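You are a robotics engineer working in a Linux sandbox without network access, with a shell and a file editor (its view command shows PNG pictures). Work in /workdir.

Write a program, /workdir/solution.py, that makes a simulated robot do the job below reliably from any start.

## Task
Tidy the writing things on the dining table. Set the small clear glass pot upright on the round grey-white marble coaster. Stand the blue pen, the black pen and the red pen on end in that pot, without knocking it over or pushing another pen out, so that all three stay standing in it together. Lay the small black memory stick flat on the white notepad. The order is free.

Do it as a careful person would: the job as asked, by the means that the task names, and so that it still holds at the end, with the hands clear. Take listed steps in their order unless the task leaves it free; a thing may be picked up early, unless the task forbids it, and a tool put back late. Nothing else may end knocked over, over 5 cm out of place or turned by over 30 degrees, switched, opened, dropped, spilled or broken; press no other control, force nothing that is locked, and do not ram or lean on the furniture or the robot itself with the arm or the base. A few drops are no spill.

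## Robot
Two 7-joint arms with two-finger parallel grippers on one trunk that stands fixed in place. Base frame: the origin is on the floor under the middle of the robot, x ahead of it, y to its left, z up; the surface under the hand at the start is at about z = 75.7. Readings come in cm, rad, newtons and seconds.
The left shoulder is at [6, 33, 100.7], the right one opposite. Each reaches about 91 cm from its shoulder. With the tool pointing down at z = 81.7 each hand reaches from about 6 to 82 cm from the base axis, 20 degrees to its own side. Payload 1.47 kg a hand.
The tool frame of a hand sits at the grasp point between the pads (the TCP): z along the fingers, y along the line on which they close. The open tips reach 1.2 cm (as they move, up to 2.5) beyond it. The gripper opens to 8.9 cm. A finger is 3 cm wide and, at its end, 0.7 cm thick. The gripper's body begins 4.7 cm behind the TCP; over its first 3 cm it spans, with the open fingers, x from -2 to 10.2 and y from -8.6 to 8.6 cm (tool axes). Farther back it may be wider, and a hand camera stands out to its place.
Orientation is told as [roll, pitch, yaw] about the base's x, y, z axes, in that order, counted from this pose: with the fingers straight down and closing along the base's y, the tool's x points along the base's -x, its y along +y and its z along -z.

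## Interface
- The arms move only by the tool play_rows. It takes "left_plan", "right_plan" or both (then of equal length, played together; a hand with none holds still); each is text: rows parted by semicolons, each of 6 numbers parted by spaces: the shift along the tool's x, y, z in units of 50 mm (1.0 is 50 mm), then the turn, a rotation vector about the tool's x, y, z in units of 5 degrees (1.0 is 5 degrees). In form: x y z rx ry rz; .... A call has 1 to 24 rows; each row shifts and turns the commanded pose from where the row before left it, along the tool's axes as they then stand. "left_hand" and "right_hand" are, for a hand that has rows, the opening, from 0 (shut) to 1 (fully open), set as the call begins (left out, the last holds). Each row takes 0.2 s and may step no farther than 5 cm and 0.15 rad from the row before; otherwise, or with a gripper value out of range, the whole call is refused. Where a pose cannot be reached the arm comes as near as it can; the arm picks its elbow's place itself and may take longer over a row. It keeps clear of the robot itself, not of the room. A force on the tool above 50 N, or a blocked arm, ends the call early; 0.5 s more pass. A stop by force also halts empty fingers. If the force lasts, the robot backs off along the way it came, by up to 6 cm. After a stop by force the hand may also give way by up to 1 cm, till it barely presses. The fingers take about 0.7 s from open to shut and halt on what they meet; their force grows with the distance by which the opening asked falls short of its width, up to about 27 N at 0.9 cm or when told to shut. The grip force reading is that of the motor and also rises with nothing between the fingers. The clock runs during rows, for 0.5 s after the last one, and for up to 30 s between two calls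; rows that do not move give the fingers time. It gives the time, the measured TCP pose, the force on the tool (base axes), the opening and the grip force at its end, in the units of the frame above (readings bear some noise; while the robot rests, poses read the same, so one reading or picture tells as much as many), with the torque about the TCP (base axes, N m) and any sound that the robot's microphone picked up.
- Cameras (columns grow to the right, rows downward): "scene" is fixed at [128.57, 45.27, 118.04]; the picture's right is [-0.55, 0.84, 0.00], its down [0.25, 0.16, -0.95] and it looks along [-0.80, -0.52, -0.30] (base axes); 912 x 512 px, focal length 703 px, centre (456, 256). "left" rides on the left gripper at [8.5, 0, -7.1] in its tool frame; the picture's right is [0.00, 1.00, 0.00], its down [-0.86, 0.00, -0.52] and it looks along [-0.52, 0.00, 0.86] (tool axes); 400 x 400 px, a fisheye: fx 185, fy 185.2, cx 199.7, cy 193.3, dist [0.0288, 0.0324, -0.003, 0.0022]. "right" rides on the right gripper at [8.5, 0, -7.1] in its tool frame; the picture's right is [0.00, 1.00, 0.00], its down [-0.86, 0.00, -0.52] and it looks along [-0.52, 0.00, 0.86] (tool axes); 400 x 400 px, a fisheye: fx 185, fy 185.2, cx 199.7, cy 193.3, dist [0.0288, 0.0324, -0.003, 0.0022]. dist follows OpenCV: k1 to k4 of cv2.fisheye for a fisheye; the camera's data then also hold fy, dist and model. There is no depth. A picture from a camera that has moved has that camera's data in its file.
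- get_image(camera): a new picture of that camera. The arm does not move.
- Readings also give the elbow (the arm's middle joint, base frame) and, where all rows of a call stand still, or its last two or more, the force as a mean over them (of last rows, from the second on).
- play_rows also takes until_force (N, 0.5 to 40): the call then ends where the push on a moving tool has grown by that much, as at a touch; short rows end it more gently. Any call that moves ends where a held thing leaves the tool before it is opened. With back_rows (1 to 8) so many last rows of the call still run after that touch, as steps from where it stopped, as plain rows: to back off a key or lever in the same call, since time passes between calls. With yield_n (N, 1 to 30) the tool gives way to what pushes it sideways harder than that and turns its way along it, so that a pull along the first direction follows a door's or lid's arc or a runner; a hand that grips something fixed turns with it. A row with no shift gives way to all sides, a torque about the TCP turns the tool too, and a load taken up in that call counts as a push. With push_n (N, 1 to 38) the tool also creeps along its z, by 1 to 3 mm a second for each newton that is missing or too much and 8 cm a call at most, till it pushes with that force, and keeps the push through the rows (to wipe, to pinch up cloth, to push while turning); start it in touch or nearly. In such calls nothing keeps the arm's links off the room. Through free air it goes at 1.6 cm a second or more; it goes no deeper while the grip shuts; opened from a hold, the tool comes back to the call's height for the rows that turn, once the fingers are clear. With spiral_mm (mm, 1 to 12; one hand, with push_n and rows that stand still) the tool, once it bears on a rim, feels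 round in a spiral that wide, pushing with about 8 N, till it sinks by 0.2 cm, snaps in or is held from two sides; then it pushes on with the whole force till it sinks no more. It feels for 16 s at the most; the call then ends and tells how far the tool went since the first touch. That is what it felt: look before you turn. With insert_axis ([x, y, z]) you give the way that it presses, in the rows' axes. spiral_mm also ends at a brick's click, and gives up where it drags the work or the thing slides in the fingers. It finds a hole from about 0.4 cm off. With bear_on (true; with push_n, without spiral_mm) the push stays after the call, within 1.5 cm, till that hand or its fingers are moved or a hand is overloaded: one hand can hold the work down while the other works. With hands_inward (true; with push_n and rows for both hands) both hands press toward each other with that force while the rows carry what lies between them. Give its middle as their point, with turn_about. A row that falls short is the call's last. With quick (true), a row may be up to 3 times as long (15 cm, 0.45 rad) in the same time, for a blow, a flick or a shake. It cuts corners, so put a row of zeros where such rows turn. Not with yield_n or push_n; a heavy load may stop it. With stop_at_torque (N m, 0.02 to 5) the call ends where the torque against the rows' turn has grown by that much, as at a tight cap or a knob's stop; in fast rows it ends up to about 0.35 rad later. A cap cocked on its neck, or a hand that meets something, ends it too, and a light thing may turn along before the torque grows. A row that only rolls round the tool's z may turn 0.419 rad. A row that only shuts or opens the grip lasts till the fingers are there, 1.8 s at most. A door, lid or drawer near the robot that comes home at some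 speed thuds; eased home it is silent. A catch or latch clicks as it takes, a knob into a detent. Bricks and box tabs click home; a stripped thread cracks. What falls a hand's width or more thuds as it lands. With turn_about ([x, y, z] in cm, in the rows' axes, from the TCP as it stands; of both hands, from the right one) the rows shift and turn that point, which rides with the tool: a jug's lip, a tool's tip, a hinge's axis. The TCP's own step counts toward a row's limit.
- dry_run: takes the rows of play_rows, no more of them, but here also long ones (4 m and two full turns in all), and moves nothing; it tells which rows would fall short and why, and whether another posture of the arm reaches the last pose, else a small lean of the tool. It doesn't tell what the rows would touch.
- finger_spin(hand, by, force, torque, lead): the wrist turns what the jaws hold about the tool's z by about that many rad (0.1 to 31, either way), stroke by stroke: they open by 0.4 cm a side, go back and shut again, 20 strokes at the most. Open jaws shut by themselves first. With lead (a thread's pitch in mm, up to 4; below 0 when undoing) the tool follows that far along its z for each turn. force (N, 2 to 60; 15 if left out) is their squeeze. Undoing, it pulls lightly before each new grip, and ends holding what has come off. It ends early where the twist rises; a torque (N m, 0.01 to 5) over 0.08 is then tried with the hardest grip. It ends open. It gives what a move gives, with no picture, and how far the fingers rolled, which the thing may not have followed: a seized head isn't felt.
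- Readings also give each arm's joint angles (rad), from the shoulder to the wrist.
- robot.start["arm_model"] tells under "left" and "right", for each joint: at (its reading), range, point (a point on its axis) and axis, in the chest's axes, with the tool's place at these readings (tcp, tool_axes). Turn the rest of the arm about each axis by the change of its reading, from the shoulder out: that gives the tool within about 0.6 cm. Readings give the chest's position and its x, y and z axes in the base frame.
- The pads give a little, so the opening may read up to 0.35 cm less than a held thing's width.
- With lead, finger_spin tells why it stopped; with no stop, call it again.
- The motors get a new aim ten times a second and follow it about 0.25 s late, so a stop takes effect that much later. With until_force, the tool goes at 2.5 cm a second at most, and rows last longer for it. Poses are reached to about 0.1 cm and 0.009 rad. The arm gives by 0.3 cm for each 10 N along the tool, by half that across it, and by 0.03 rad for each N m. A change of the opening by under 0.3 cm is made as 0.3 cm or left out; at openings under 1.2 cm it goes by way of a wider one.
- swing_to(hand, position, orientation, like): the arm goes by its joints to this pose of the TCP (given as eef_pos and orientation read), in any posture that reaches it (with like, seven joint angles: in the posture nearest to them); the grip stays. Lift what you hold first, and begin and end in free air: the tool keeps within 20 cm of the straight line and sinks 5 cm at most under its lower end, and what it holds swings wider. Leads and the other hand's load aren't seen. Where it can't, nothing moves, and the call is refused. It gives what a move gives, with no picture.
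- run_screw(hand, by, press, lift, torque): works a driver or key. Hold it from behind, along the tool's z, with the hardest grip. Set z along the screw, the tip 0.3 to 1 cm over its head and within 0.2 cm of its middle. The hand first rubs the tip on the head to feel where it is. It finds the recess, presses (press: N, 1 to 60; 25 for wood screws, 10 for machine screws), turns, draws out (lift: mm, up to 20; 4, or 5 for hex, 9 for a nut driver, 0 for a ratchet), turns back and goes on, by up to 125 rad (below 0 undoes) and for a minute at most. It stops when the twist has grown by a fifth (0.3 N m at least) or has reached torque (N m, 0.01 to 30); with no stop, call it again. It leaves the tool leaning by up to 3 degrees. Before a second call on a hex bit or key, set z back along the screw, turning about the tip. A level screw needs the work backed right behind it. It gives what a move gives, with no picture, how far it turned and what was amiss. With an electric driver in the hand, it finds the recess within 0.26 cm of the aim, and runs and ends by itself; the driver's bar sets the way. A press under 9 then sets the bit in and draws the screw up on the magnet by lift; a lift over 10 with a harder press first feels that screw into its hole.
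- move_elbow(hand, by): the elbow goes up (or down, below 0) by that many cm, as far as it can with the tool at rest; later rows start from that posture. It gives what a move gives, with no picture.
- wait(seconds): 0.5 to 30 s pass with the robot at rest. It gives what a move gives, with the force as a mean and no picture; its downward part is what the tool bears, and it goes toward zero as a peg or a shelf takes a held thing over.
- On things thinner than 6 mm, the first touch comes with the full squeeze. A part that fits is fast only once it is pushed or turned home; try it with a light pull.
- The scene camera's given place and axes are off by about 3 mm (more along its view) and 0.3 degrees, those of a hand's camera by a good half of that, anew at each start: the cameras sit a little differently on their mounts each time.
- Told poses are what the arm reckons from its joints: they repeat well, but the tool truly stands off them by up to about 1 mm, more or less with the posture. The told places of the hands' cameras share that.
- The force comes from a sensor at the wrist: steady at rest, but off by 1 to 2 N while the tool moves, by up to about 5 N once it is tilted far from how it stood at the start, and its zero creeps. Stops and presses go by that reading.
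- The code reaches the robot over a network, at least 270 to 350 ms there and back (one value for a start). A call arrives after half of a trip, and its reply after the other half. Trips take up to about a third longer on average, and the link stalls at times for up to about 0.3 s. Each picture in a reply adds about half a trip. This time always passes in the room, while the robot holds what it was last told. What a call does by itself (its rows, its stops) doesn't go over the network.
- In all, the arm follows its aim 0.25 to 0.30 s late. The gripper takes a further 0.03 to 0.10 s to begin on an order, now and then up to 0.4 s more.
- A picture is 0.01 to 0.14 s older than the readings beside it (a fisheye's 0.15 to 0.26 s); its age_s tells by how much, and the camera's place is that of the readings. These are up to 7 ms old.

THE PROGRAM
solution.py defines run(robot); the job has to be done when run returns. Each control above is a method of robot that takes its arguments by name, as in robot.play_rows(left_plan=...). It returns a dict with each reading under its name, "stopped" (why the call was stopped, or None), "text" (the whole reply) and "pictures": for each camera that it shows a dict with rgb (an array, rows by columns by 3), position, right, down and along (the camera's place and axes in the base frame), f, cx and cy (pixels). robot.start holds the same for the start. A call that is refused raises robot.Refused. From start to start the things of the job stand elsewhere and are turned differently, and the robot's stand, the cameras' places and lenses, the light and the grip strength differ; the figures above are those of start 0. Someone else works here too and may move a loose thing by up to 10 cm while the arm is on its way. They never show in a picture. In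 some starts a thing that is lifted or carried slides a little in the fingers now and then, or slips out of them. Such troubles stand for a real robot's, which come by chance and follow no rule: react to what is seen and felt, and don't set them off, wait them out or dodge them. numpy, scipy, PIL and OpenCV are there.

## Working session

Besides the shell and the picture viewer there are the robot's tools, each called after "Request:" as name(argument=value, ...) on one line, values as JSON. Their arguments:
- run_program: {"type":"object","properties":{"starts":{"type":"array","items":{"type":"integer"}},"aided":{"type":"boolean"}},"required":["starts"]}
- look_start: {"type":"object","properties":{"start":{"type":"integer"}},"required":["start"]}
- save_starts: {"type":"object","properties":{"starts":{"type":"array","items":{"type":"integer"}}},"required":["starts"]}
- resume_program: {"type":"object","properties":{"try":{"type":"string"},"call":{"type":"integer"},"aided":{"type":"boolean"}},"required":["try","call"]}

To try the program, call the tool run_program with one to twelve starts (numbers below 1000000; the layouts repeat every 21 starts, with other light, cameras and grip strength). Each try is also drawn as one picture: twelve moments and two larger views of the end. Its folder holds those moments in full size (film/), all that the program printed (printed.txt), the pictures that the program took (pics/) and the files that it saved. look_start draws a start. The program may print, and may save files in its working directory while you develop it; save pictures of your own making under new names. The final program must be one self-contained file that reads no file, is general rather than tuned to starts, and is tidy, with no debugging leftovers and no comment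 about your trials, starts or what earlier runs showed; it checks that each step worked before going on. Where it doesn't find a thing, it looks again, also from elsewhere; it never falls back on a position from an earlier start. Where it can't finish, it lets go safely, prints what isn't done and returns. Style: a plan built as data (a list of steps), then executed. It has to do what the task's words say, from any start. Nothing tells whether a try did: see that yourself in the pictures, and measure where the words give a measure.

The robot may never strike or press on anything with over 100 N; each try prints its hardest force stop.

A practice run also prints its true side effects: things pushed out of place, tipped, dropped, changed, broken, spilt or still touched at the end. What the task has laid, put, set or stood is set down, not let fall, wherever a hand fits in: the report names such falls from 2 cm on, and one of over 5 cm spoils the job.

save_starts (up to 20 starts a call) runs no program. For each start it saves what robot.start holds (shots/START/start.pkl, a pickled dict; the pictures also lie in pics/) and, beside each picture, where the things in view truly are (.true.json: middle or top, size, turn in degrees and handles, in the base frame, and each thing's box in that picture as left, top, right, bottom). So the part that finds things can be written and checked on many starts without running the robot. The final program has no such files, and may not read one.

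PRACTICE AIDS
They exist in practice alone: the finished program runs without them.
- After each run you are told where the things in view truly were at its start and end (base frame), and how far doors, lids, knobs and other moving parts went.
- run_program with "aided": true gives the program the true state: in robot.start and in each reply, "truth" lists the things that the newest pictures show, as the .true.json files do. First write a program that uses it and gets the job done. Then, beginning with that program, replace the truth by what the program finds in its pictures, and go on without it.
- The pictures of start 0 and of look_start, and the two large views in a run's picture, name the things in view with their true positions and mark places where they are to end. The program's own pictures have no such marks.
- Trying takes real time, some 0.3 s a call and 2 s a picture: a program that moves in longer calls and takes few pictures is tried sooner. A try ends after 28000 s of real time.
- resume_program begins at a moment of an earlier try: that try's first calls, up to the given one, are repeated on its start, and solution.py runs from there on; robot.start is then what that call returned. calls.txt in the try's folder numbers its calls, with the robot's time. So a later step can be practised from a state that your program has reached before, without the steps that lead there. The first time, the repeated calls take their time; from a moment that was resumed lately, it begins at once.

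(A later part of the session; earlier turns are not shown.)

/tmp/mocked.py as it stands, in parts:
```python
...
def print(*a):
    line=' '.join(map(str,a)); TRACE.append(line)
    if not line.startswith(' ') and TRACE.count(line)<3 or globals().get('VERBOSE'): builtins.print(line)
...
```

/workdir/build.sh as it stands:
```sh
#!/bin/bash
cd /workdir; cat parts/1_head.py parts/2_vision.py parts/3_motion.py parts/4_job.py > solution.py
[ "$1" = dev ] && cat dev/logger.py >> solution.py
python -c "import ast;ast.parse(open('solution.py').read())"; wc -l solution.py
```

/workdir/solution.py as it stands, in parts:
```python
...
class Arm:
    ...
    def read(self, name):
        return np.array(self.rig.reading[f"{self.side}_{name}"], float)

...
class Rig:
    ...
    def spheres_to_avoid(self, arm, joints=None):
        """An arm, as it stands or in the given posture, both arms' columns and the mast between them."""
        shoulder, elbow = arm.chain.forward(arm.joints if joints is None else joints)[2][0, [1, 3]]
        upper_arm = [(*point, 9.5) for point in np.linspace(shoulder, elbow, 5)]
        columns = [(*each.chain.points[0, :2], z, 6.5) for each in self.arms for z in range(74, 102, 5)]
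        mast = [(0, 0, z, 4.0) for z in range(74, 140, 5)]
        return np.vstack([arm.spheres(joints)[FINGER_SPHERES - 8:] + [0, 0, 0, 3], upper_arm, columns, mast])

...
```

```bash
cd /workdir && cp solution.py dev/solution_v1.py && cp -r parts dev/parts_v1 && cat dev/logger.py ins.py; OMP_NUM_THREADS=1 python ins.py 018
```

```text
# ---- development logger
import pickle, time, traceback, sys
import builtins
TRACE=[]
def print(*a):
    line=' '.join(map(str,a)); TRACE.append(line)
    if not line.startswith(' ') and TRACE.count(line)<3 or globals().get('VERBOSE'): builtins.print(line)
class Logged:
    def __init__(self, robot):
        self.r=robot; self.start=robot.start; self.Refused=robot.Refused; self.log=[]; self.last=robot.start; self.n=0; self.seen={}
        self.note(robot.start)
    def note(self, r):
        if 'note_truth' in globals(): note_truth(r)
    def __getattr__(self, name):
        def call(**k):
            f=sys._getframe(1); names=[]
            while f and len(names)<7:
                if f.f_code.co_name not in ('call','follow','attempt','carry_out','<genexpr>','run','real_run','<module>'): names.append(f.f_code.co_name)
                if 'name' in f.f_locals and isinstance(f.f_locals['name'],str) and f.f_code.co_name in('take','put','stand','known','inspect'): names[-1]+=':'+f.f_locals['name'].replace(' pen','')
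                if f.f_code.co_name=='run': break
                f=f.f_back
            tag='<'.join(names[:5]); self.n+=1
            try: r=getattr(self.r,name)(**k)
            except self.Refused as e:
                print('  REFUSED',name,tag,e,{a:np.round(b,2).tolist() if isinstance(b,list) else b for a,b in k.items()},'from',self.last[k.get('hand','left')+'_joint angles']); raise
            self.note(r)
            if name=='get_image':
                self.log.append((tag,k['camera'],r,self.last)); print(f'  #{self.n} pic{len(self.log)-1} {k["camera"]} {tag}')
            elif name!='dry_run':
                self.last=r; h=k.get('hand') or ('left' if 'left_plan' in k else 'right')
                like=f" dq {np.abs(np.array(k['like'])-r[h+'_joint angles']).max():.2f} q {np.round(k['like'],2).tolist()}" if 'like' in k else f" q {np.round(r[h+'_joint angles'],2).tolist()}"+(f" dq {np.abs(sys._getframe(3).f_locals['joints']-r[h+'_joint angles']).max():.2f}" if sys._getframe(3).f_code.co_name=='swing' else '') if tag.startswith('swing') else ''
                print(f'  #{self.n} t{r["time"]} {h[0]} {tag} {r[h+"_eef_pos"]} w{r[h+"_gripper_width"]} F{r[h+"_contact_force"]}{like}'+(' STOP '+r['stopped'][:110] if r['stopped'] else '')+(' SOUND '+str([l for l in r['text'].split('\n') if 'sound' in l.lower() or 'heard' in l.lower()]) if 'sound' in r['text'].lower() or 'heard' in r['text'].lower() else ''))
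            if 'truth' in r:
                for i,t in enumerate(r['truth']):
                    key=(t['name'],[u['name'] for u in r['truth'][:i]].count(t['name'])); old=self.seen.get(key)
                    if old and (np.abs(np.array(old['centre'])-t['centre']).max()>0.25 or abs(old['tilt']-t['tilt'])>2):
                        extra=''
                        if name!='get_image' and name!='dry_run':
                            R=Rotation.from_euler('xyz',r[h+'_orientation']).as_matrix()@TOOL_DOWN; d=R.T@(np.array(t['centre'])-r[h+'_eef_pos'])
                            if np.linalg.norm(d)<9: extra=f' in tool {d.round(2)}'
                        print('        *',key,t['centre'],t['yaw'],t['tilt'],t['foot_top_z'],extra); self.seen[key]=t
                    if not old: self.seen[key]=t
            return r
        return call
real_run=run
def run(robot):
    L=Logged(robot)
    try: real_run(L)
    finally:
        print('cpu',time.process_time())
        if getattr(robot,'mock',False) is not True: open('trace.txt','w').write('\n'.join(TRACE)+'\n'); pickle.dump([('start',c,robot.start,robot.start) for c in ('left','right') if c in robot.start.get('pictures',{})]+L.log,open('log.pkl','wb'))
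# vision trace
_climb=climb; _B=[]
def climb(*a):
    r=_climb(*a); _B.append(round(float(r[1]),2)); return r
def _wrap(n):
    f=getattr(Eyes,n)
    def g(self,*a):
        _B.clear(); r0=r=f(self,*a); ok=''
        if isinstance(r,tuple): r,ok=r[0],'' if r[1] else 'UNSURE'
        d=None if r is None else (r.foot.round(2).tolist(),round(float(r.heading),1),round(float(r.slope),2)) if isinstance(r,Place) else (r.end.round(2).tolist(),r.axis.round(2).tolist(),r.tip_down) if isinstance(r,Rod) else r.round(2).tolist()
        print('      ~',n,a[0] if isinstance(a[0],str) else '',d,sorted(_B)[::-1][:4],ok); return r0
    setattr(Eyes,n,g)
for _n in ('likeliest','find_carried','find_held','find_potted'): _wrap(_n)
_lower=Job.lower
def _l(self,aim):
    pen=self.hold.rod.moved(aim.points[2]-self.places['pot'].foot,aim.frame)
    print('  ',self.hold.name,aim.arm.side,np.round([*aim.detail,aim.cost,pen.end[2]-POT_FLOOR],2)); return _lower(self,aim)
Job.lower=_l
"""True geometry of each insertion, from the traces."""
import re, glob, sys, numpy as np
def rod(c,yaw,tilt,zz):
    h=zz[1]-zz[0]; e=np.radians(np.arange(0,85,0.25)); e=e[np.argmin(np.abs(12*np.sin(e)+1.3*np.cos(e)-h))]
    if abs(np.degrees(e)-tilt)<3 or h>11.85 and 85>tilt>70: e=np.radians(tilt)
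    a=np.array([-np.cos(np.radians(yaw))*np.cos(e),-np.sin(np.radians(yaw))*np.cos(e),np.sin(e)]); up=a[0]<0
    return np.array(c),a*[-1,-1,1] if up else a,up
for f in sorted(sum((glob.glob(f'runs/{g}*/trace.txt') for g in sys.argv[1:]),[])):
    T={}; L=open(f).read().split('\n'); arm=False
    for i,l in enumerate(L):
        m=re.match(r"\s+\* \('(.*)', (\d)\) (\[.*?\]) (\S+) (\S+) (\[.*?\])",l)
        if m: T[m[1]+m[2]]=(eval(m[3]),float(m[4]),float(m[5]),eval(m[6]))
        m=re.match(r'   (\w+) pen (left|right) \[(.*)\]',l)
        if m and ('find pot' in L[i-1] or 'likeliest pot' in L[i-1] or f>'runs/014') or m and f<'runs/011' and T['pen'+str(('blue','black','red').index(m[1]))][3][0]<87:
            k='pen'+str(('blue','black','red').index(m[1])); pot=np.array(T['yoghurt pot0'][0])-[0,0,2.9]; U=dict(T); j=i+2
            while re.match(r"\s+\*",L[j]):
                q=re.match(r"\s+\* \('(.*)', (\d)\) (\[.*?\]) (\S+) (\S+) (\[.*?\])",L[j]); U[q[1]+q[2]]=(eval(q[3]),float(q[4]),float(q[5]),eval(q[6])); j+=1
            c,a,up=rod(*U[k]); c=c-pot; O=[rod(*T[p]) for p in T if p.startswith('pen') and p!=k and T[p][3][1]>85]
            if not O: continue
            s=np.linspace(0,6.3,40)[:,None]; P=c+a*(s-c[2])/a[2]; o=[]
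            for oc,oa,ou in O:
                d=np.linalg.norm(np.cross(P-(oc-pot),oa),axis=1); o.append(f'd{d.min():.2f}@z{s[d.argmin(),0]:.1f} y{oc[1]-pot[1]:+.1f}{"U" if ou else " "}')
            print(f[5:-10].replace('_start','s'),len(O),m[1][:3],'U' if up else ' ','plan',*[round(float(x),2) for x in m[3].split()],'| rim r%.2f'%np.hypot(*P[-1,:2]),'z3 r%.2f'%np.hypot(*P[19,:2]),'y%+.1f'%P[19,1],*o,'STOP tip %.1f'%(c[2]-6*a[2]) if 'STOP' in L[i+1] else '','shove %s'%(np.array(U['yoghurt pot0'][0])-T['yoghurt pot0'][0])[:2].round(1) if U['yoghurt pot0']!=T['yoghurt pot0'] else '')
018s56 1 bla U plan 30.0 10.0 0.76 0.0 | rim r1.87 z3 r2.57 y+2.5 d2.84@z6.1 y+0.0   
018s56 2 blu U plan 0.0 10.0 0.02 -0.0 | rim r1.98 z3 r2.33 y-2.3 d2.84@z3.7 y+0.0  d3.28@z6.3 y+1.5U  
018s57 1 red U plan 0.0 10.0 0.02 0.0 | rim r1.99 z3 r2.69 y+2.6 d2.84@z5.0 y+0.1   
018s57 2 blu U plan 0.0 10.0 0.03 0.0 | rim r1.87 z3 r2.57 y-2.4 d2.30@z3.7 y+0.0  d3.50@z6.3 y+1.8U  
018s65 1 bla U plan 0.0 10.0 0.03 -0.0 | rim r1.96 z3 r2.64 y+2.6 d2.27@z4.0 y+0.2   
018s65 2 red U plan 0.0 10.0 0.03 -0.0 | rim r1.86 z3 r2.21 y-2.2 d2.02@z3.6 y-0.1  d3.56@z0.0 y+1.7   
```

```bash
cd /workdir && for s in 56 57 65; do echo == $s; awk '/lower<insert/{on=1} on' runs/018_start$s/trace.txt | awk '/^  #/{last=$1" "$2" "$3" "$4} /\* \(.pen/{ if ($0 ~ /\[77\.[0-9]+, 8[789]/) print last, $0}' | sed 's/  */ /g' | cut -c1-200; done
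```

```text
== 56
== 57
== 65
```

```bash
cd /workdir && for s in 56 57 65; do echo == $s; grep -n "let_go\|\* ('pen\|lower" runs/018_start$s/trace.txt | grep -v "76\.2\]\|, 9[0-9]\.[0-9]*\] \|8[5-9]\.[0-9]*\] -\?[0-9]" | sed 's/  */ /g' | cut -c1-110; done
```

```text
== 56
51: #31 t81.6 r grip<let_go<put:stick [72.73, -14.36, 79.14] w4.21 F[0.6, 0.2, -0.1]
88: #55 t122.0 l grip<let_go<put:pot [46.38, 15.82, 81.62] w8.89 F[0.0, 0.0, 0.3]
119: #74 t158.9 l slide<feel<lower<_l<insert [46.55, 15.28, 89.62] w1.09 F[0.4, 0.1, 0.2]
121: #75 t161.8 l slide<feel<lower<_l<insert [46.44, 15.18, 88.07] w1.09 F[0.3, 0.1, 1.5] STOP stopped in row 
122: * ('pen', 2) [48.1, 15.9, 83.3] 171.0 85 [77.3, 89.3] in tool [4.14 0.08 2.98]
123: #76 t163.1 l grip<let_go<stand:red [46.44, 15.19, 88.07] w2.39 F[0.4, 0.0, 0.6]
155: #95 t202.6 l slide<feel<lower<_l<insert [44.05, 16.98, 88.69] w1.09 F[0.6, 0.1, 0.5]
157: #96 t205.3 l slide<feel<lower<_l<insert [44.1, 16.86, 87.29] w1.09 F[0.5, -0.1, 1.0] STOP stopped in row 
158: * ('pen', 1) [46.0, 17.4, 83.3] -73.0 88 [77.3, 89.3] in tool [3.95 0.04 2.05]
159: #97 t206.6 l grip<let_go<stand:black [44.1, 16.87, 87.29] w2.39 F[0.4, -0.1, 0.9]
195: #119 t252.3 r slide<feel<lower<_l<insert [43.6, 13.51, 89.28] w1.09 F[0.9, 0.7, 0.6]
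197: #120 t255.3 r slide<feel<lower<_l<insert [43.58, 13.87, 87.62] w1.09 F[1.1, 0.7, 0.9] STOP stopped in row
198: * ('pen', 0) [45.9, 14.4, 83.3] 78.0 92 [77.3, 89.3] in tool [ 3.96 -0.06 2.94]
199: #121 t256.5 r grip<let_go<stand:blue [43.58, 13.86, 87.61] w2.39 F[0.9, 0.6, 0.3]
== 57
40: #24 t71.4 r grip<let_go<put:stick [74.12, -17.26, 79.39] w4.2 F[-0.1, 0.0, 0.1]
84: #51 t114.0 l grip<let_go<put:pot [61.23, 4.7, 81.65] w8.88 F[0.0, 0.2, 0.2]
101: * ('pen', 1) [39.9, 24.1, 76.3] -162.0 0 [75.7, 76.8] in tool [4.11 0.05 2.96]
118: #71 t156.3 l slide<feel<lower<_l<insert [61.16, 4.98, 88.13] w1.08 F[-0.2, 0.1, 0.3] STOP stopped in row 
119: * ('pen', 1) [62.5, 5.0, 83.3] -180.0 79 [77.3, 89.3] in tool [4.04 0.03 2.96]
120: #72 t157.5 l grip<let_go<stand:black [61.16, 4.98, 88.12] w2.39 F[-0.5, 0.2, -0.3]
121: * ('pen', 1) [62.8, 5.0, 83.1] -178.0 73 [77.2, 89.0] in tool [4.11 0.03 3.31]
160: #96 t215.8 r slide<feel<lower<_l<insert [58.39, 7.22, 89.06] w1.08 F[0.2, -0.1, 0.0]
162: #97 t218.5 r slide<feel<lower<_l<insert [58.6, 7.01, 87.66] w1.08 F[0.5, 0.3, 0.9] STOP stopped in row 10
163: * ('pen', 1) [62.2, 4.9, 82.5] -174.0 57 [77.2, 87.9] in tool [ 4.81 -1.37 4.36]
164: * ('pen', 2) [60.9, 6.4, 83.3] -78.0 92 [77.3, 89.3] in tool [ 4.02 -0. 2.92]
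165: #98 t219.8 r grip<let_go<stand:red [58.6, 7.0, 87.66] w2.39 F[0.4, 0.0, 0.5]
166: * ('pen', 2) [60.9, 6.7, 83.2] -80.0 92 [77.2, 89.3] in tool [4.08 0.32 2.93]
199: #117 t260.5 r slide<feel<lower<_l<insert [58.28, 2.78, 89.31] w1.08 F[0.4, 0.1, 0.1]
201: #118 t263.7 r slide<feel<lower<_l<insert [58.38, 2.95, 87.71] w1.08 F[0.3, 0.0, 0.4] STOP stopped in row 
202: * ('pen', 0) [60.7, 3.6, 83.3] 79.0 92 [77.3, 89.3] in tool [4.06 0.03 2.97]
203: * ('pen', 1) [62.1, 5.3, 82.6] -177.0 58 [77.2, 88.0] in tool [4.76 1.61 4.5 ]
204: #119 t264.9 r grip<let_go<stand:blue [58.38, 2.94, 87.7] w2.39 F[0.2, -0.2, 0.3]
205: * ('pen', 0) [60.8, 3.2, 83.2] 86.0 90 [77.3, 89.2] in tool [ 4.08 -0.37 3.07]
== 65
40: #24 t70.3 r grip<let_go<put:stick [62.33, -23.97, 79.34] w4.2 F[-0.2, 0.1, 0.1]
78: #47 t106.4 r grip<let_go<put:pot [56.75, 8.08, 81.58] w8.88 F[-0.1, -0.1, 0.0]
115: #70 t150.8 l slide<feel<lower<_l<insert [56.63, 8.1, 89.29] w1.07 F[0.2, 0.0, -0.5]
117: #71 t153.5 l slide<feel<lower<_l<insert [56.52, 8.26, 87.95] w1.07 F[0.6, -0.2, 0.1] STOP stopped in row 
118: * ('pen', 0) [58.2, 8.3, 83.3] 176.0 84 [77.3, 89.3] in tool [4.02 0.02 2.88]
119: #72 t154.8 l grip<let_go<stand:blue [56.52, 8.26, 87.94] w2.39 F[0.3, 0.1, -0.4]
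120: * ('pen', 0) [57.7, 8.4, 82.5] 178.0 58 [77.1, 87.9] in tool [4.91 0.11 2.62]
173: #106 t222.7 r slide<feel<lower<_l<insert [53.91, 10.37, 89.27] w1.07 F[1.1, -0.4, -0.7]
175: #107 t225.6 r slide<feel<lower<_l<insert [54.0, 10.3, 87.67] w1.07 F[0.6, -0.2, 0.4] STOP stopped in row 
176: * ('pen', 0) [57.7, 8.1, 82.5] -179.0 57 [77.2, 87.8] in tool [ 4.73 -1.49 4.55]
177: * ('pen', 1) [56.2, 9.7, 83.3] -87.0 90 [77.3, 89.3] in tool [ 3.99 -0.01 2.9 ]
178: #108 t226.8 r grip<let_go<stand:black [54.0, 10.29, 87.66] w2.39 F[0.6, -0.5, -0.1]
179: * ('pen', 1) [57.1, 9.9, 83.2] -130.0 82 [77.2, 89.3] in tool [3.9 0.21 3.8 ]
212: #127 t266.9 r slide<feel<lower<_l<insert [53.97, 5.88, 89.16] w1.07 F[0.3, -0.3, -0.4]
214: #128 t269.7 r slide<feel<lower<_l<insert [54.09, 6.1, 87.71] w1.07 F[0.4, -0.7, 0.1] STOP stopped in row 
215: * ('pen', 2) [56.4, 6.7, 83.3] 78.0 92 [77.3, 89.3] in tool [4.07 0. 2.92]
216: #129 t271.1 r grip<let_go<stand:red [54.09, 6.1, 87.7] w2.39 F[0.3, -0.5, -0.2]
217: * ('pen', 2) [56.4, 6.4, 83.2] 80.0 92 [77.2, 89.3] in tool [ 4.12 -0.31 2.93]
```

```bash
cd /workdir && python - <<'E'
import re
for i,f in enumerate(['1_head','2_vision','3_motion','4_job']):
    p=f'parts/{f}.py'; s=open(p).read().strip('\n')
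    s=s.replace('''"""An arm, as it stands or in the given posture, both arms' columns and the mast between them."""''','''"""Spheres over an arm (as it stands, or in the given posture), both columns and the mast between them."""''')
    open(p,'w').write(('\n\n' if i else '')+s+'\n')
E
./build.sh; awk 'length>120{print FNR": "length}' solution.py; grep -n -B3 -A3 "^# ------" solution.py | cut -c1-80
python - <<'E'
import ast,collections,re
src=open('/workdir/solution.py').read(); t=ast.parse(src)
loads=collections.Counter()
for n in ast.walk(t):
    if isinstance(n,ast.Name) and isinstance(n.ctx,ast.Load): loads[n.id]+=1
    if isinstance(n,ast.Attribute) and isinstance(n.ctx,ast.Load): loads[n.attr]+=1
for n in ast.walk(t):
    if isinstance(n,(ast.FunctionDef,ast.ClassDef)) and not loads[n.name] and not n.name.startswith('__'): print('unused def',n.name)
    if isinstance(n,ast.Name) and isinstance(n.ctx,ast.Store) and not loads[n.id] and n.id!='_': print('unused name',n.id,n.lineno)
    if isinstance(n,ast.Attribute) and isinstance(n.ctx,ast.Store) and not loads[n.attr]: print('unused attr',n.attr)
    if isinstance(n,ast.FunctionDef):
        used={m.id for m in ast.walk(n) if isinstance(m,ast.Name) and isinstance(m.ctx,ast.Load)}
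        for a in n.args.args:
            if a.arg not in used: print('unused arg',n.name,a.arg)
        for m in ast.walk(n):
            if isinstance(m,ast.Name) and isinstance(m.ctx,ast.Store) and m.id not in used and m.id!='_': print('unused local',n.name,m.id)
E
```

```text
1397 solution.py
97-    return float(np.interp(width, [0.0, 1.1, 2.2, 3.6, 5.3, 7.1, 8.9], [2.4, 
98-
99-
100:# ---------------------------------------------------------------- seeing
101-
102-TABLE_MIDDLE, TABLE_HALF = np.array([56.0, 8.0, TABLE]), np.array([34.0, 48.
103-HAND_BODY_ROW = 304  # from this row down a hand's camera sees the hand itse
--
461-        return found
462-
463-
464:# ---------------------------------------------------------------- moving
465-
466-FULL_OPENING = 8.9
467-FINGER_HALF_WIDTH = 1.5
--
780-        return np.vstack([arm.spheres(joints)[FINGER_SPHERES - 8:] + [0, 0, 
781-
782-
783:# ---------------------------------------------------------------- the job
784-
785-CAMERA_IN_TOOL = np.array([8.5, 0.0, -7.1])
786-CAMERA_AXIS = np.array([-0.52, 0.0, 0.854])
unused def run
unused arg find_carried self
unused arg find_held self
```

Request:
run_program(starts=[117,118,119,120,121,122,123,124,125,1008,2017,3026])

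```text
start 117: the program ran to its end; ended at 263 s after 125 calls; force stops 0; side effects: none; picture: runs/020_start117/film.png
truly, at the start (base frame, cm): yoghurt pot middle [58.4, 20.3, 79.1], turned -160.0 degrees; marble coaster middle [45.9, 11.9, 76.3], turned 2.0 degrees; pen middle [44.6, -6.3, 76.2], turned 55.0 degrees; pen middle [34.2, 21.6, 76.2], turned 97.0 degrees; pen middle [32.9, 7.8, 76.2], turned 90.0 degrees; memory stick middle [74.4, 10.2, 76.2], turned -95.0 degrees; notepad middle [61.3, -18.1, 76.1], turned -65.0 degrees
truly, at the end (base frame, cm): yoghurt pot middle [45.9, 11.9, 80.3], turned -160.0 degrees; marble coaster middle [45.9, 11.9, 76.3], turned 2.0 degrees; pen middle [47.0, 10.9, 82.9], turned -160.0 degrees; pen middle [46.4, 13.1, 82.7], turned -166.0 degrees; pen middle [46.9, 12.0, 82.5], turned -165.0 degrees; memory stick middle [61.2, -18.2, 77.0], turned -95.0 degrees; notepad middle [61.3, -18.2, 76.1], turned -65.0 degrees
All done.

start 118: the program ran to its end; ended at 274 s after 125 calls; force stops 0; side effects: none; picture: runs/020_start118/film.png
truly, at the start (base frame, cm): yoghurt pot middle [54.8, 24.3, 79.1], turned -149.0 degrees; marble coaster middle [59.6, -0.9, 76.3], turned 82.0 degrees; pen middle [52.6, -23.6, 76.2], turned 88.0 degrees; pen middle [43.4, 18.1, 76.2], turned 168.0 degrees; pen middle [33.2, 7.8, 76.2], turned 26.0 degrees; memory stick middle [73.3, 0.2, 76.2], turned -95.0 degrees; notepad middle [69.4, -30.9, 76.1], turned -108.0 degrees
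truly, at the end (base frame, cm): yoghurt pot middle [59.6, -0.7, 80.3], turned -149.0 degrees; marble coaster middle [59.6, -0.9, 76.3], turned 82.0 degrees; pen middle [60.5, -1.0, 82.5], turned 170.0 degrees; pen middle [60.8, 0.5, 83.0], turned 159.0 degrees; pen middle [60.2, -2.0, 82.8], turned 175.0 degrees; memory stick middle [69.7, -30.9, 77.0], turned -97.0 degrees; notepad middle [69.4, -30.9, 76.1], turned -108.0 degrees; fruit bowl middle [68.5, 55.4, 94.0], turned -60.0 degrees; lip balm middle [87.2, -23.5, 77.2], turned -95.0 degrees
All done.

start 119: the program ran to its end; ended at 263 s after 124 calls; force stops 0; side effects: none; picture: runs/020_start119/film.png
truly, at the start (base frame, cm): yoghurt pot middle [60.4, 25.5, 79.1], turned -126.0 degrees; marble coaster middle [46.3, 15.8, 76.3], turned -174.0 degrees; pen middle [64.3, -26.6, 76.2], turned 37.0 degrees; pen middle [42.3, 33.5, 76.2], turned 21.0 degrees; pen middle [33.3, 7.3, 76.2], turned 45.0 degrees; memory stick middle [74.3, 7.3, 76.2], turned -92.0 degrees; notepad middle [72.7, -13.5, 76.1], turned -92.0 degrees
truly, at the end (base frame, cm): yoghurt pot middle [46.1, 15.9, 80.3], turned -125.0 degrees; marble coaster middle [46.3, 15.8, 76.3], turned -174.0 degrees; pen middle [46.5, 16.7, 83.0], turned 170.0 degrees; pen middle [45.9, 14.6, 82.7], turned 134.0 degrees; pen middle [47.3, 15.8, 82.6], turned -148.0 degrees; memory stick middle [72.7, -13.3, 77.0], turned -92.0 degrees; notepad middle [72.7, -13.5, 76.1], turned -92.0 degrees; fruit bowl middle [66.5, 62.3, 94.0], turned -57.0 degrees; comb middle [81.1, 31.4, 76.0], turned -20.0 degrees
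All done.

start 120: the program ran to its end; ended at 298 s after 132 calls; force stops 0; side effects: none; picture: runs/020_start120/film.png
truly, at the start (base frame, cm): yoghurt pot middle [37.6, 32.8, 79.1], turned -107.0 degrees; marble coaster middle [61.2, 5.0, 76.3], turned 169.0 degrees; pen middle [52.2, -29.4, 76.2], turned 112.0 degrees; pen middle [39.8, 24.5, 76.2], turned -159.0 degrees; pen middle [29.3, 14.1, 76.2], turned -86.0 degrees; memory stick middle [73.5, 7.3, 76.2], turned -92.0 degrees; notepad middle [74.3, -16.9, 76.1], turned 86.0 degrees
truly, at the end (base frame, cm): yoghurt pot middle [61.1, 5.0, 80.3], turned -107.0 degrees; marble coaster middle [61.2, 5.0, 76.3], turned 169.0 degrees; pen middle [61.5, 6.5, 82.9], turned -173.0 degrees; pen middle [62.0, 5.4, 82.5], turned -169.0 degrees; pen middle [62.2, 4.2, 82.6], turned -170.0 degrees; memory stick middle [74.3, -16.6, 77.0], turned -92.0 degrees; notepad middle [74.4, -16.9, 76.1], turned 86.0 degrees; comb middle [80.2, 31.3, 76.0], turned -20.0 degrees; fruit bowl middle [65.6, 62.2, 94.0], turned -57.0 degrees
All done.

start 121: the program ran to its end; ended at 278 s after 129 calls; force stops 0; side effects: none; picture: runs/020_start121/film.png
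truly, at the start (base frame, cm): yoghurt pot middle [58.1, 25.3, 79.1], turned 55.0 degrees; marble coaster middle [60.7, -5.6, 76.3], turned -16.0 degrees; pen middle [51.8, -21.8, 76.2], turned 69.0 degrees; pen middle [39.7, 10.8, 76.2], turned -44.0 degrees; pen middle [38.1, -14.7, 76.2], turned 136.0 degrees; memory stick middle [74.1, -3.5, 76.2], turned -92.0 degrees; notepad middle [72.0, -33.4, 76.1], turned 57.0 degrees
truly, at the end (base frame, cm): yoghurt pot middle [60.6, -5.8, 80.3], turned 55.0 degrees; marble coaster middle [60.7, -5.6, 76.3], turned -16.0 degrees; pen middle [61.6, -6.0, 82.5], turned 179.0 degrees; pen middle [61.4, -7.2, 82.9], turned -177.0 degrees; pen middle [61.6, -4.7, 82.7], turned 178.0 degrees; memory stick middle [72.2, -33.4, 77.0], turned -94.0 degrees; notepad middle [72.0, -33.4, 76.1], turned 57.0 degrees; fruit bowl middle [66.7, 51.5, 94.0], turned -57.0 degrees; lip balm middle [89.2, -26.5, 77.2], turned -92.0 degrees
All done.

start 122: the program ran to its end; ended at 277 s after 133 calls; force stops 0; side effects: none; picture: runs/020_start122/film.png
truly, at the start (base frame, cm): yoghurt pot middle [65.0, 29.0, 79.1], turned 58.0 degrees; marble coaster middle [62.0, 3.0, 76.3], turned 100.0 degrees; pen middle [48.7, -8.2, 76.2], turned 140.0 degrees; pen middle [45.1, 26.0, 76.2], turned 164.0 degrees; pen middle [39.4, 5.3, 76.2], turned 171.0 degrees; memory stick middle [78.0, 1.1, 76.2], turned -89.0 degrees; notepad middle [61.1, -29.9, 76.1], turned -62.0 degrees
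truly, at the end (base frame, cm): yoghurt pot middle [61.8, 2.9, 80.3], turned 57.0 degrees; marble coaster middle [62.0, 3.0, 76.3], turned 100.0 degrees; pen middle [62.8, 2.7, 82.5], turned 175.0 degrees; pen middle [62.6, 1.4, 83.2], turned -2.0 degrees; pen middle [62.9, 4.0, 82.8], turned 171.0 degrees; memory stick middle [61.1, -30.0, 77.0], turned -90.0 degrees; notepad middle [61.1, -29.9, 76.1], turned -62.0 degrees; fruit bowl middle [68.0, 55.7, 94.0], turned -54.0 degrees
All done.

start 123: the program ran to its end; ended at 335 s after 158 calls; force stops 0; side effects: none; picture: runs/020_start123/film.png
truly, at the start (base frame, cm): yoghurt pot middle [63.6, 26.5, 79.1], turned -8.0 degrees; marble coaster middle [42.5, -15.9, 76.3], turned -109.0 degrees; pen middle [62.5, -37.4, 76.2], turned 148.0 degrees; pen middle [44.2, 21.8, 76.2], turned -46.0 degrees; pen middle [37.4, -1.7, 76.2], turned -42.0 degrees; memory stick middle [74.4, -5.1, 76.2], turned -93.0 degrees; notepad middle [72.2, -25.9, 76.1], turned -93.0 degrees
truly, at the end (base frame, cm): yoghurt pot middle [42.6, -15.8, 80.3], turned 0.0 degrees; marble coaster middle [42.5, -15.9, 76.3], turned -109.0 degrees; pen middle [42.4, -17.1, 82.8], turned 136.0 degrees; pen middle [44.3, -15.5, 83.2], turned 119.0 degrees; pen middle [43.3, -16.5, 82.5], turned 133.0 degrees; memory stick middle [72.4, -25.9, 77.0], turned -93.0 degrees; notepad middle [72.2, -25.9, 76.1], turned -93.0 degrees; fruit bowl middle [68.1, 50.0, 94.0], turned -58.0 degrees
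the right arm was stopped on its way
the red pen slipped out of the fingers
All done.

start 124: the program ran to its end; ended at 279 s after 128 calls; force stops 0; side effects: none; picture: runs/020_start124/film.png
truly, at the start (base frame, cm): yoghurt pot middle [53.2, 29.1, 79.1], turned -143.0 degrees; marble coaster middle [57.1, 6.8, 76.3], turned 93.0 degrees; pen middle [40.1, -14.8, 76.2], turned -139.0 degrees; pen middle [32.8, 14.9, 76.2], turned 169.0 degrees; pen middle [25.4, 4.4, 76.2], turned -10.0 degrees; memory stick middle [69.0, 4.3, 76.2], turned -89.0 degrees; notepad middle [68.5, -29.1, 76.1], turned 16.0 degrees
truly, at the end (base frame, cm): yoghurt pot middle [56.9, 6.6, 80.3], turned -146.0 degrees; marble coaster middle [57.1, 6.8, 76.3], turned 93.0 degrees; pen middle [58.0, 7.3, 82.7], turned 168.0 degrees; pen middle [57.9, 6.1, 82.5], turned 168.0 degrees; pen middle [57.4, 5.1, 82.9], turned 174.0 degrees; memory stick middle [68.6, -29.0, 77.0], turned -88.0 degrees; notepad middle [68.5, -29.1, 76.1], turned 16.0 degrees; fruit bowl middle [58.2, 58.7, 94.0], turned -54.0 degrees; comb middle [74.4, 28.7, 76.0], turned -17.0 degrees; lip balm middle [85.6, -17.6, 77.2], turned -89.0 degrees
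All done.

start 125: the program ran to its end; ended at 266 s after 126 calls; force stops 0; side effects: none; picture: runs/020_start125/film.png
truly, at the start (base frame, cm): yoghurt pot middle [56.9, 30.7, 79.1], turned 9.0 degrees; marble coaster middle [50.1, 2.9, 76.3], turned -163.0 degrees; pen middle [39.0, -8.7, 76.2], turned 168.0 degrees; pen middle [37.4, 27.0, 76.2], turned 115.0 degrees; pen middle [31.2, 11.4, 76.2], turned 29.0 degrees; memory stick middle [69.4, 2.9, 76.2], turned -90.0 degrees; notepad middle [62.0, -26.8, 76.1], turned 31.0 degrees
truly, at the end (base frame, cm): yoghurt pot middle [49.7, 3.3, 80.3], turned 10.0 degrees; marble coaster middle [50.1, 2.9, 76.3], turned -163.0 degrees; pen middle [50.6, 3.7, 82.5], turned -164.0 degrees; pen middle [50.0, 4.8, 82.9], turned -167.0 degrees; pen middle [50.9, 2.6, 82.7], turned -163.0 degrees; memory stick middle [62.3, -26.9, 77.0], turned -91.0 degrees; notepad middle [62.0, -26.8, 76.1], turned 31.0 degrees; fruit bowl middle [59.5, 57.5, 94.0], turned -55.0 degrees; comb middle [75.3, 27.2, 76.0], turned -18.0 degrees
All done.

start 1008: the program ran to its end; ended at 311 s after 143 calls; force stops 0; side effects: none; picture: runs/020_start1008/film.png
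truly, at the start (base frame, cm): yoghurt pot middle [45.4, 27.7, 79.1], turned 9.0 degrees; marble coaster middle [67.8, 2.5, 76.3], turned 70.0 degrees; pen middle [52.9, -36.1, 76.2], turned -63.0 degrees; pen middle [46.9, 3.8, 76.2], turned 30.0 degrees; pen middle [47.3, -10.7, 76.2], turned 98.0 degrees; memory stick middle [81.2, 0.5, 76.2], turned -93.0 degrees; notepad middle [70.8, -32.3, 76.1], turned 180.0 degrees
truly, at the end (base frame, cm): yoghurt pot middle [68.2, 2.9, 80.3], turned 10.0 degrees; marble coaster middle [67.8, 2.5, 76.3], turned 70.0 degrees; pen middle [68.6, 4.5, 83.1], turned -176.0 degrees; pen middle [69.1, 3.3, 82.5], turned -165.0 degrees; pen middle [69.4, 2.2, 82.7], turned -164.0 degrees; memory stick middle [70.7, -32.4, 77.0], turned -94.0 degrees; notepad middle [70.8, -32.3, 76.1], turned 180.0 degrees; fruit bowl middle [74.7, 55.6, 94.0], turned -58.0 degrees
the red pen slipped out of the fingers
All done.

start 2017: the program ran to its end; ended at 294 s after 127 calls; force stops 0; side effects: none; picture: runs/020_start2017/film.png
truly, at the start (base frame, cm): yoghurt pot middle [50.4, 32.9, 79.1], turned 74.0 degrees; marble coaster middle [46.4, 15.5, 76.3], turned 158.0 degrees; pen middle [42.7, -29.7, 76.2], turned 89.0 degrees; pen middle [31.9, 21.8, 76.2], turned -68.0 degrees; pen middle [35.4, -20.3, 76.2], turned 10.0 degrees; memory stick middle [69.1, 6.3, 76.2], turned -88.0 degrees; notepad middle [55.4, -21.2, 76.1], turned 7.0 degrees
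truly, at the end (base frame, cm): yoghurt pot middle [46.2, 15.7, 80.3], turned 74.0 degrees; marble coaster middle [46.4, 15.5, 76.3], turned 158.0 degrees; pen middle [46.2, 14.7, 83.1], turned -168.0 degrees; pen middle [47.1, 16.1, 82.5], turned -172.0 degrees; pen middle [47.5, 14.8, 83.1], turned -164.0 degrees; memory stick middle [55.3, -21.3, 77.0], turned -89.0 degrees; notepad middle [55.4, -21.2, 76.1], turned 7.0 degrees; fruit bowl middle [58.0, 60.7, 94.0], turned -53.0 degrees; comb middle [74.4, 30.7, 76.0], turned -16.0 degrees
All done.

start 3026: the program ran to its end; ended at 298 s after 138 calls; force stops 0; side effects: none; picture: runs/020_start3026/film.png
truly, at the start (base frame, cm): yoghurt pot middle [33.3, 27.2, 79.1], turned -3.0 degrees; marble coaster middle [56.7, 8.2, 76.3], turned -74.0 degrees; pen middle [44.3, -6.7, 76.2], turned -74.0 degrees; pen middle [39.6, 21.8, 76.2], turned -177.0 degrees; pen middle [32.3, -2.3, 76.2], turned 152.0 degrees; memory stick middle [69.8, 9.1, 76.2], turned -88.0 degrees; notepad middle [62.4, -24.0, 76.1], turned -125.0 degrees
truly, at the end (base frame, cm): yoghurt pot middle [56.7, 8.2, 80.3], turned 0.0 degrees; marble coaster middle [56.7, 8.2, 76.3], turned -74.0 degrees; pen middle [57.7, 8.2, 82.5], turned -179.0 degrees; pen middle [57.6, 7.1, 82.7], turned -180.0 degrees; pen middle [57.5, 9.3, 82.8], turned 178.0 degrees; memory stick middle [62.6, -24.0, 77.0], turned -88.0 degrees; notepad middle [62.4, -24.0, 76.1], turned -125.0 degrees; comb middle [75.1, 33.5, 76.0], turned -16.0 degrees; fruit bowl middle [58.7, 63.5, 94.0], turned -53.0 degrees; lip balm middle [86.4, -12.8, 77.2], turned -88.0 degrees
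the blue pen slipped out of the fingers
All done.
```

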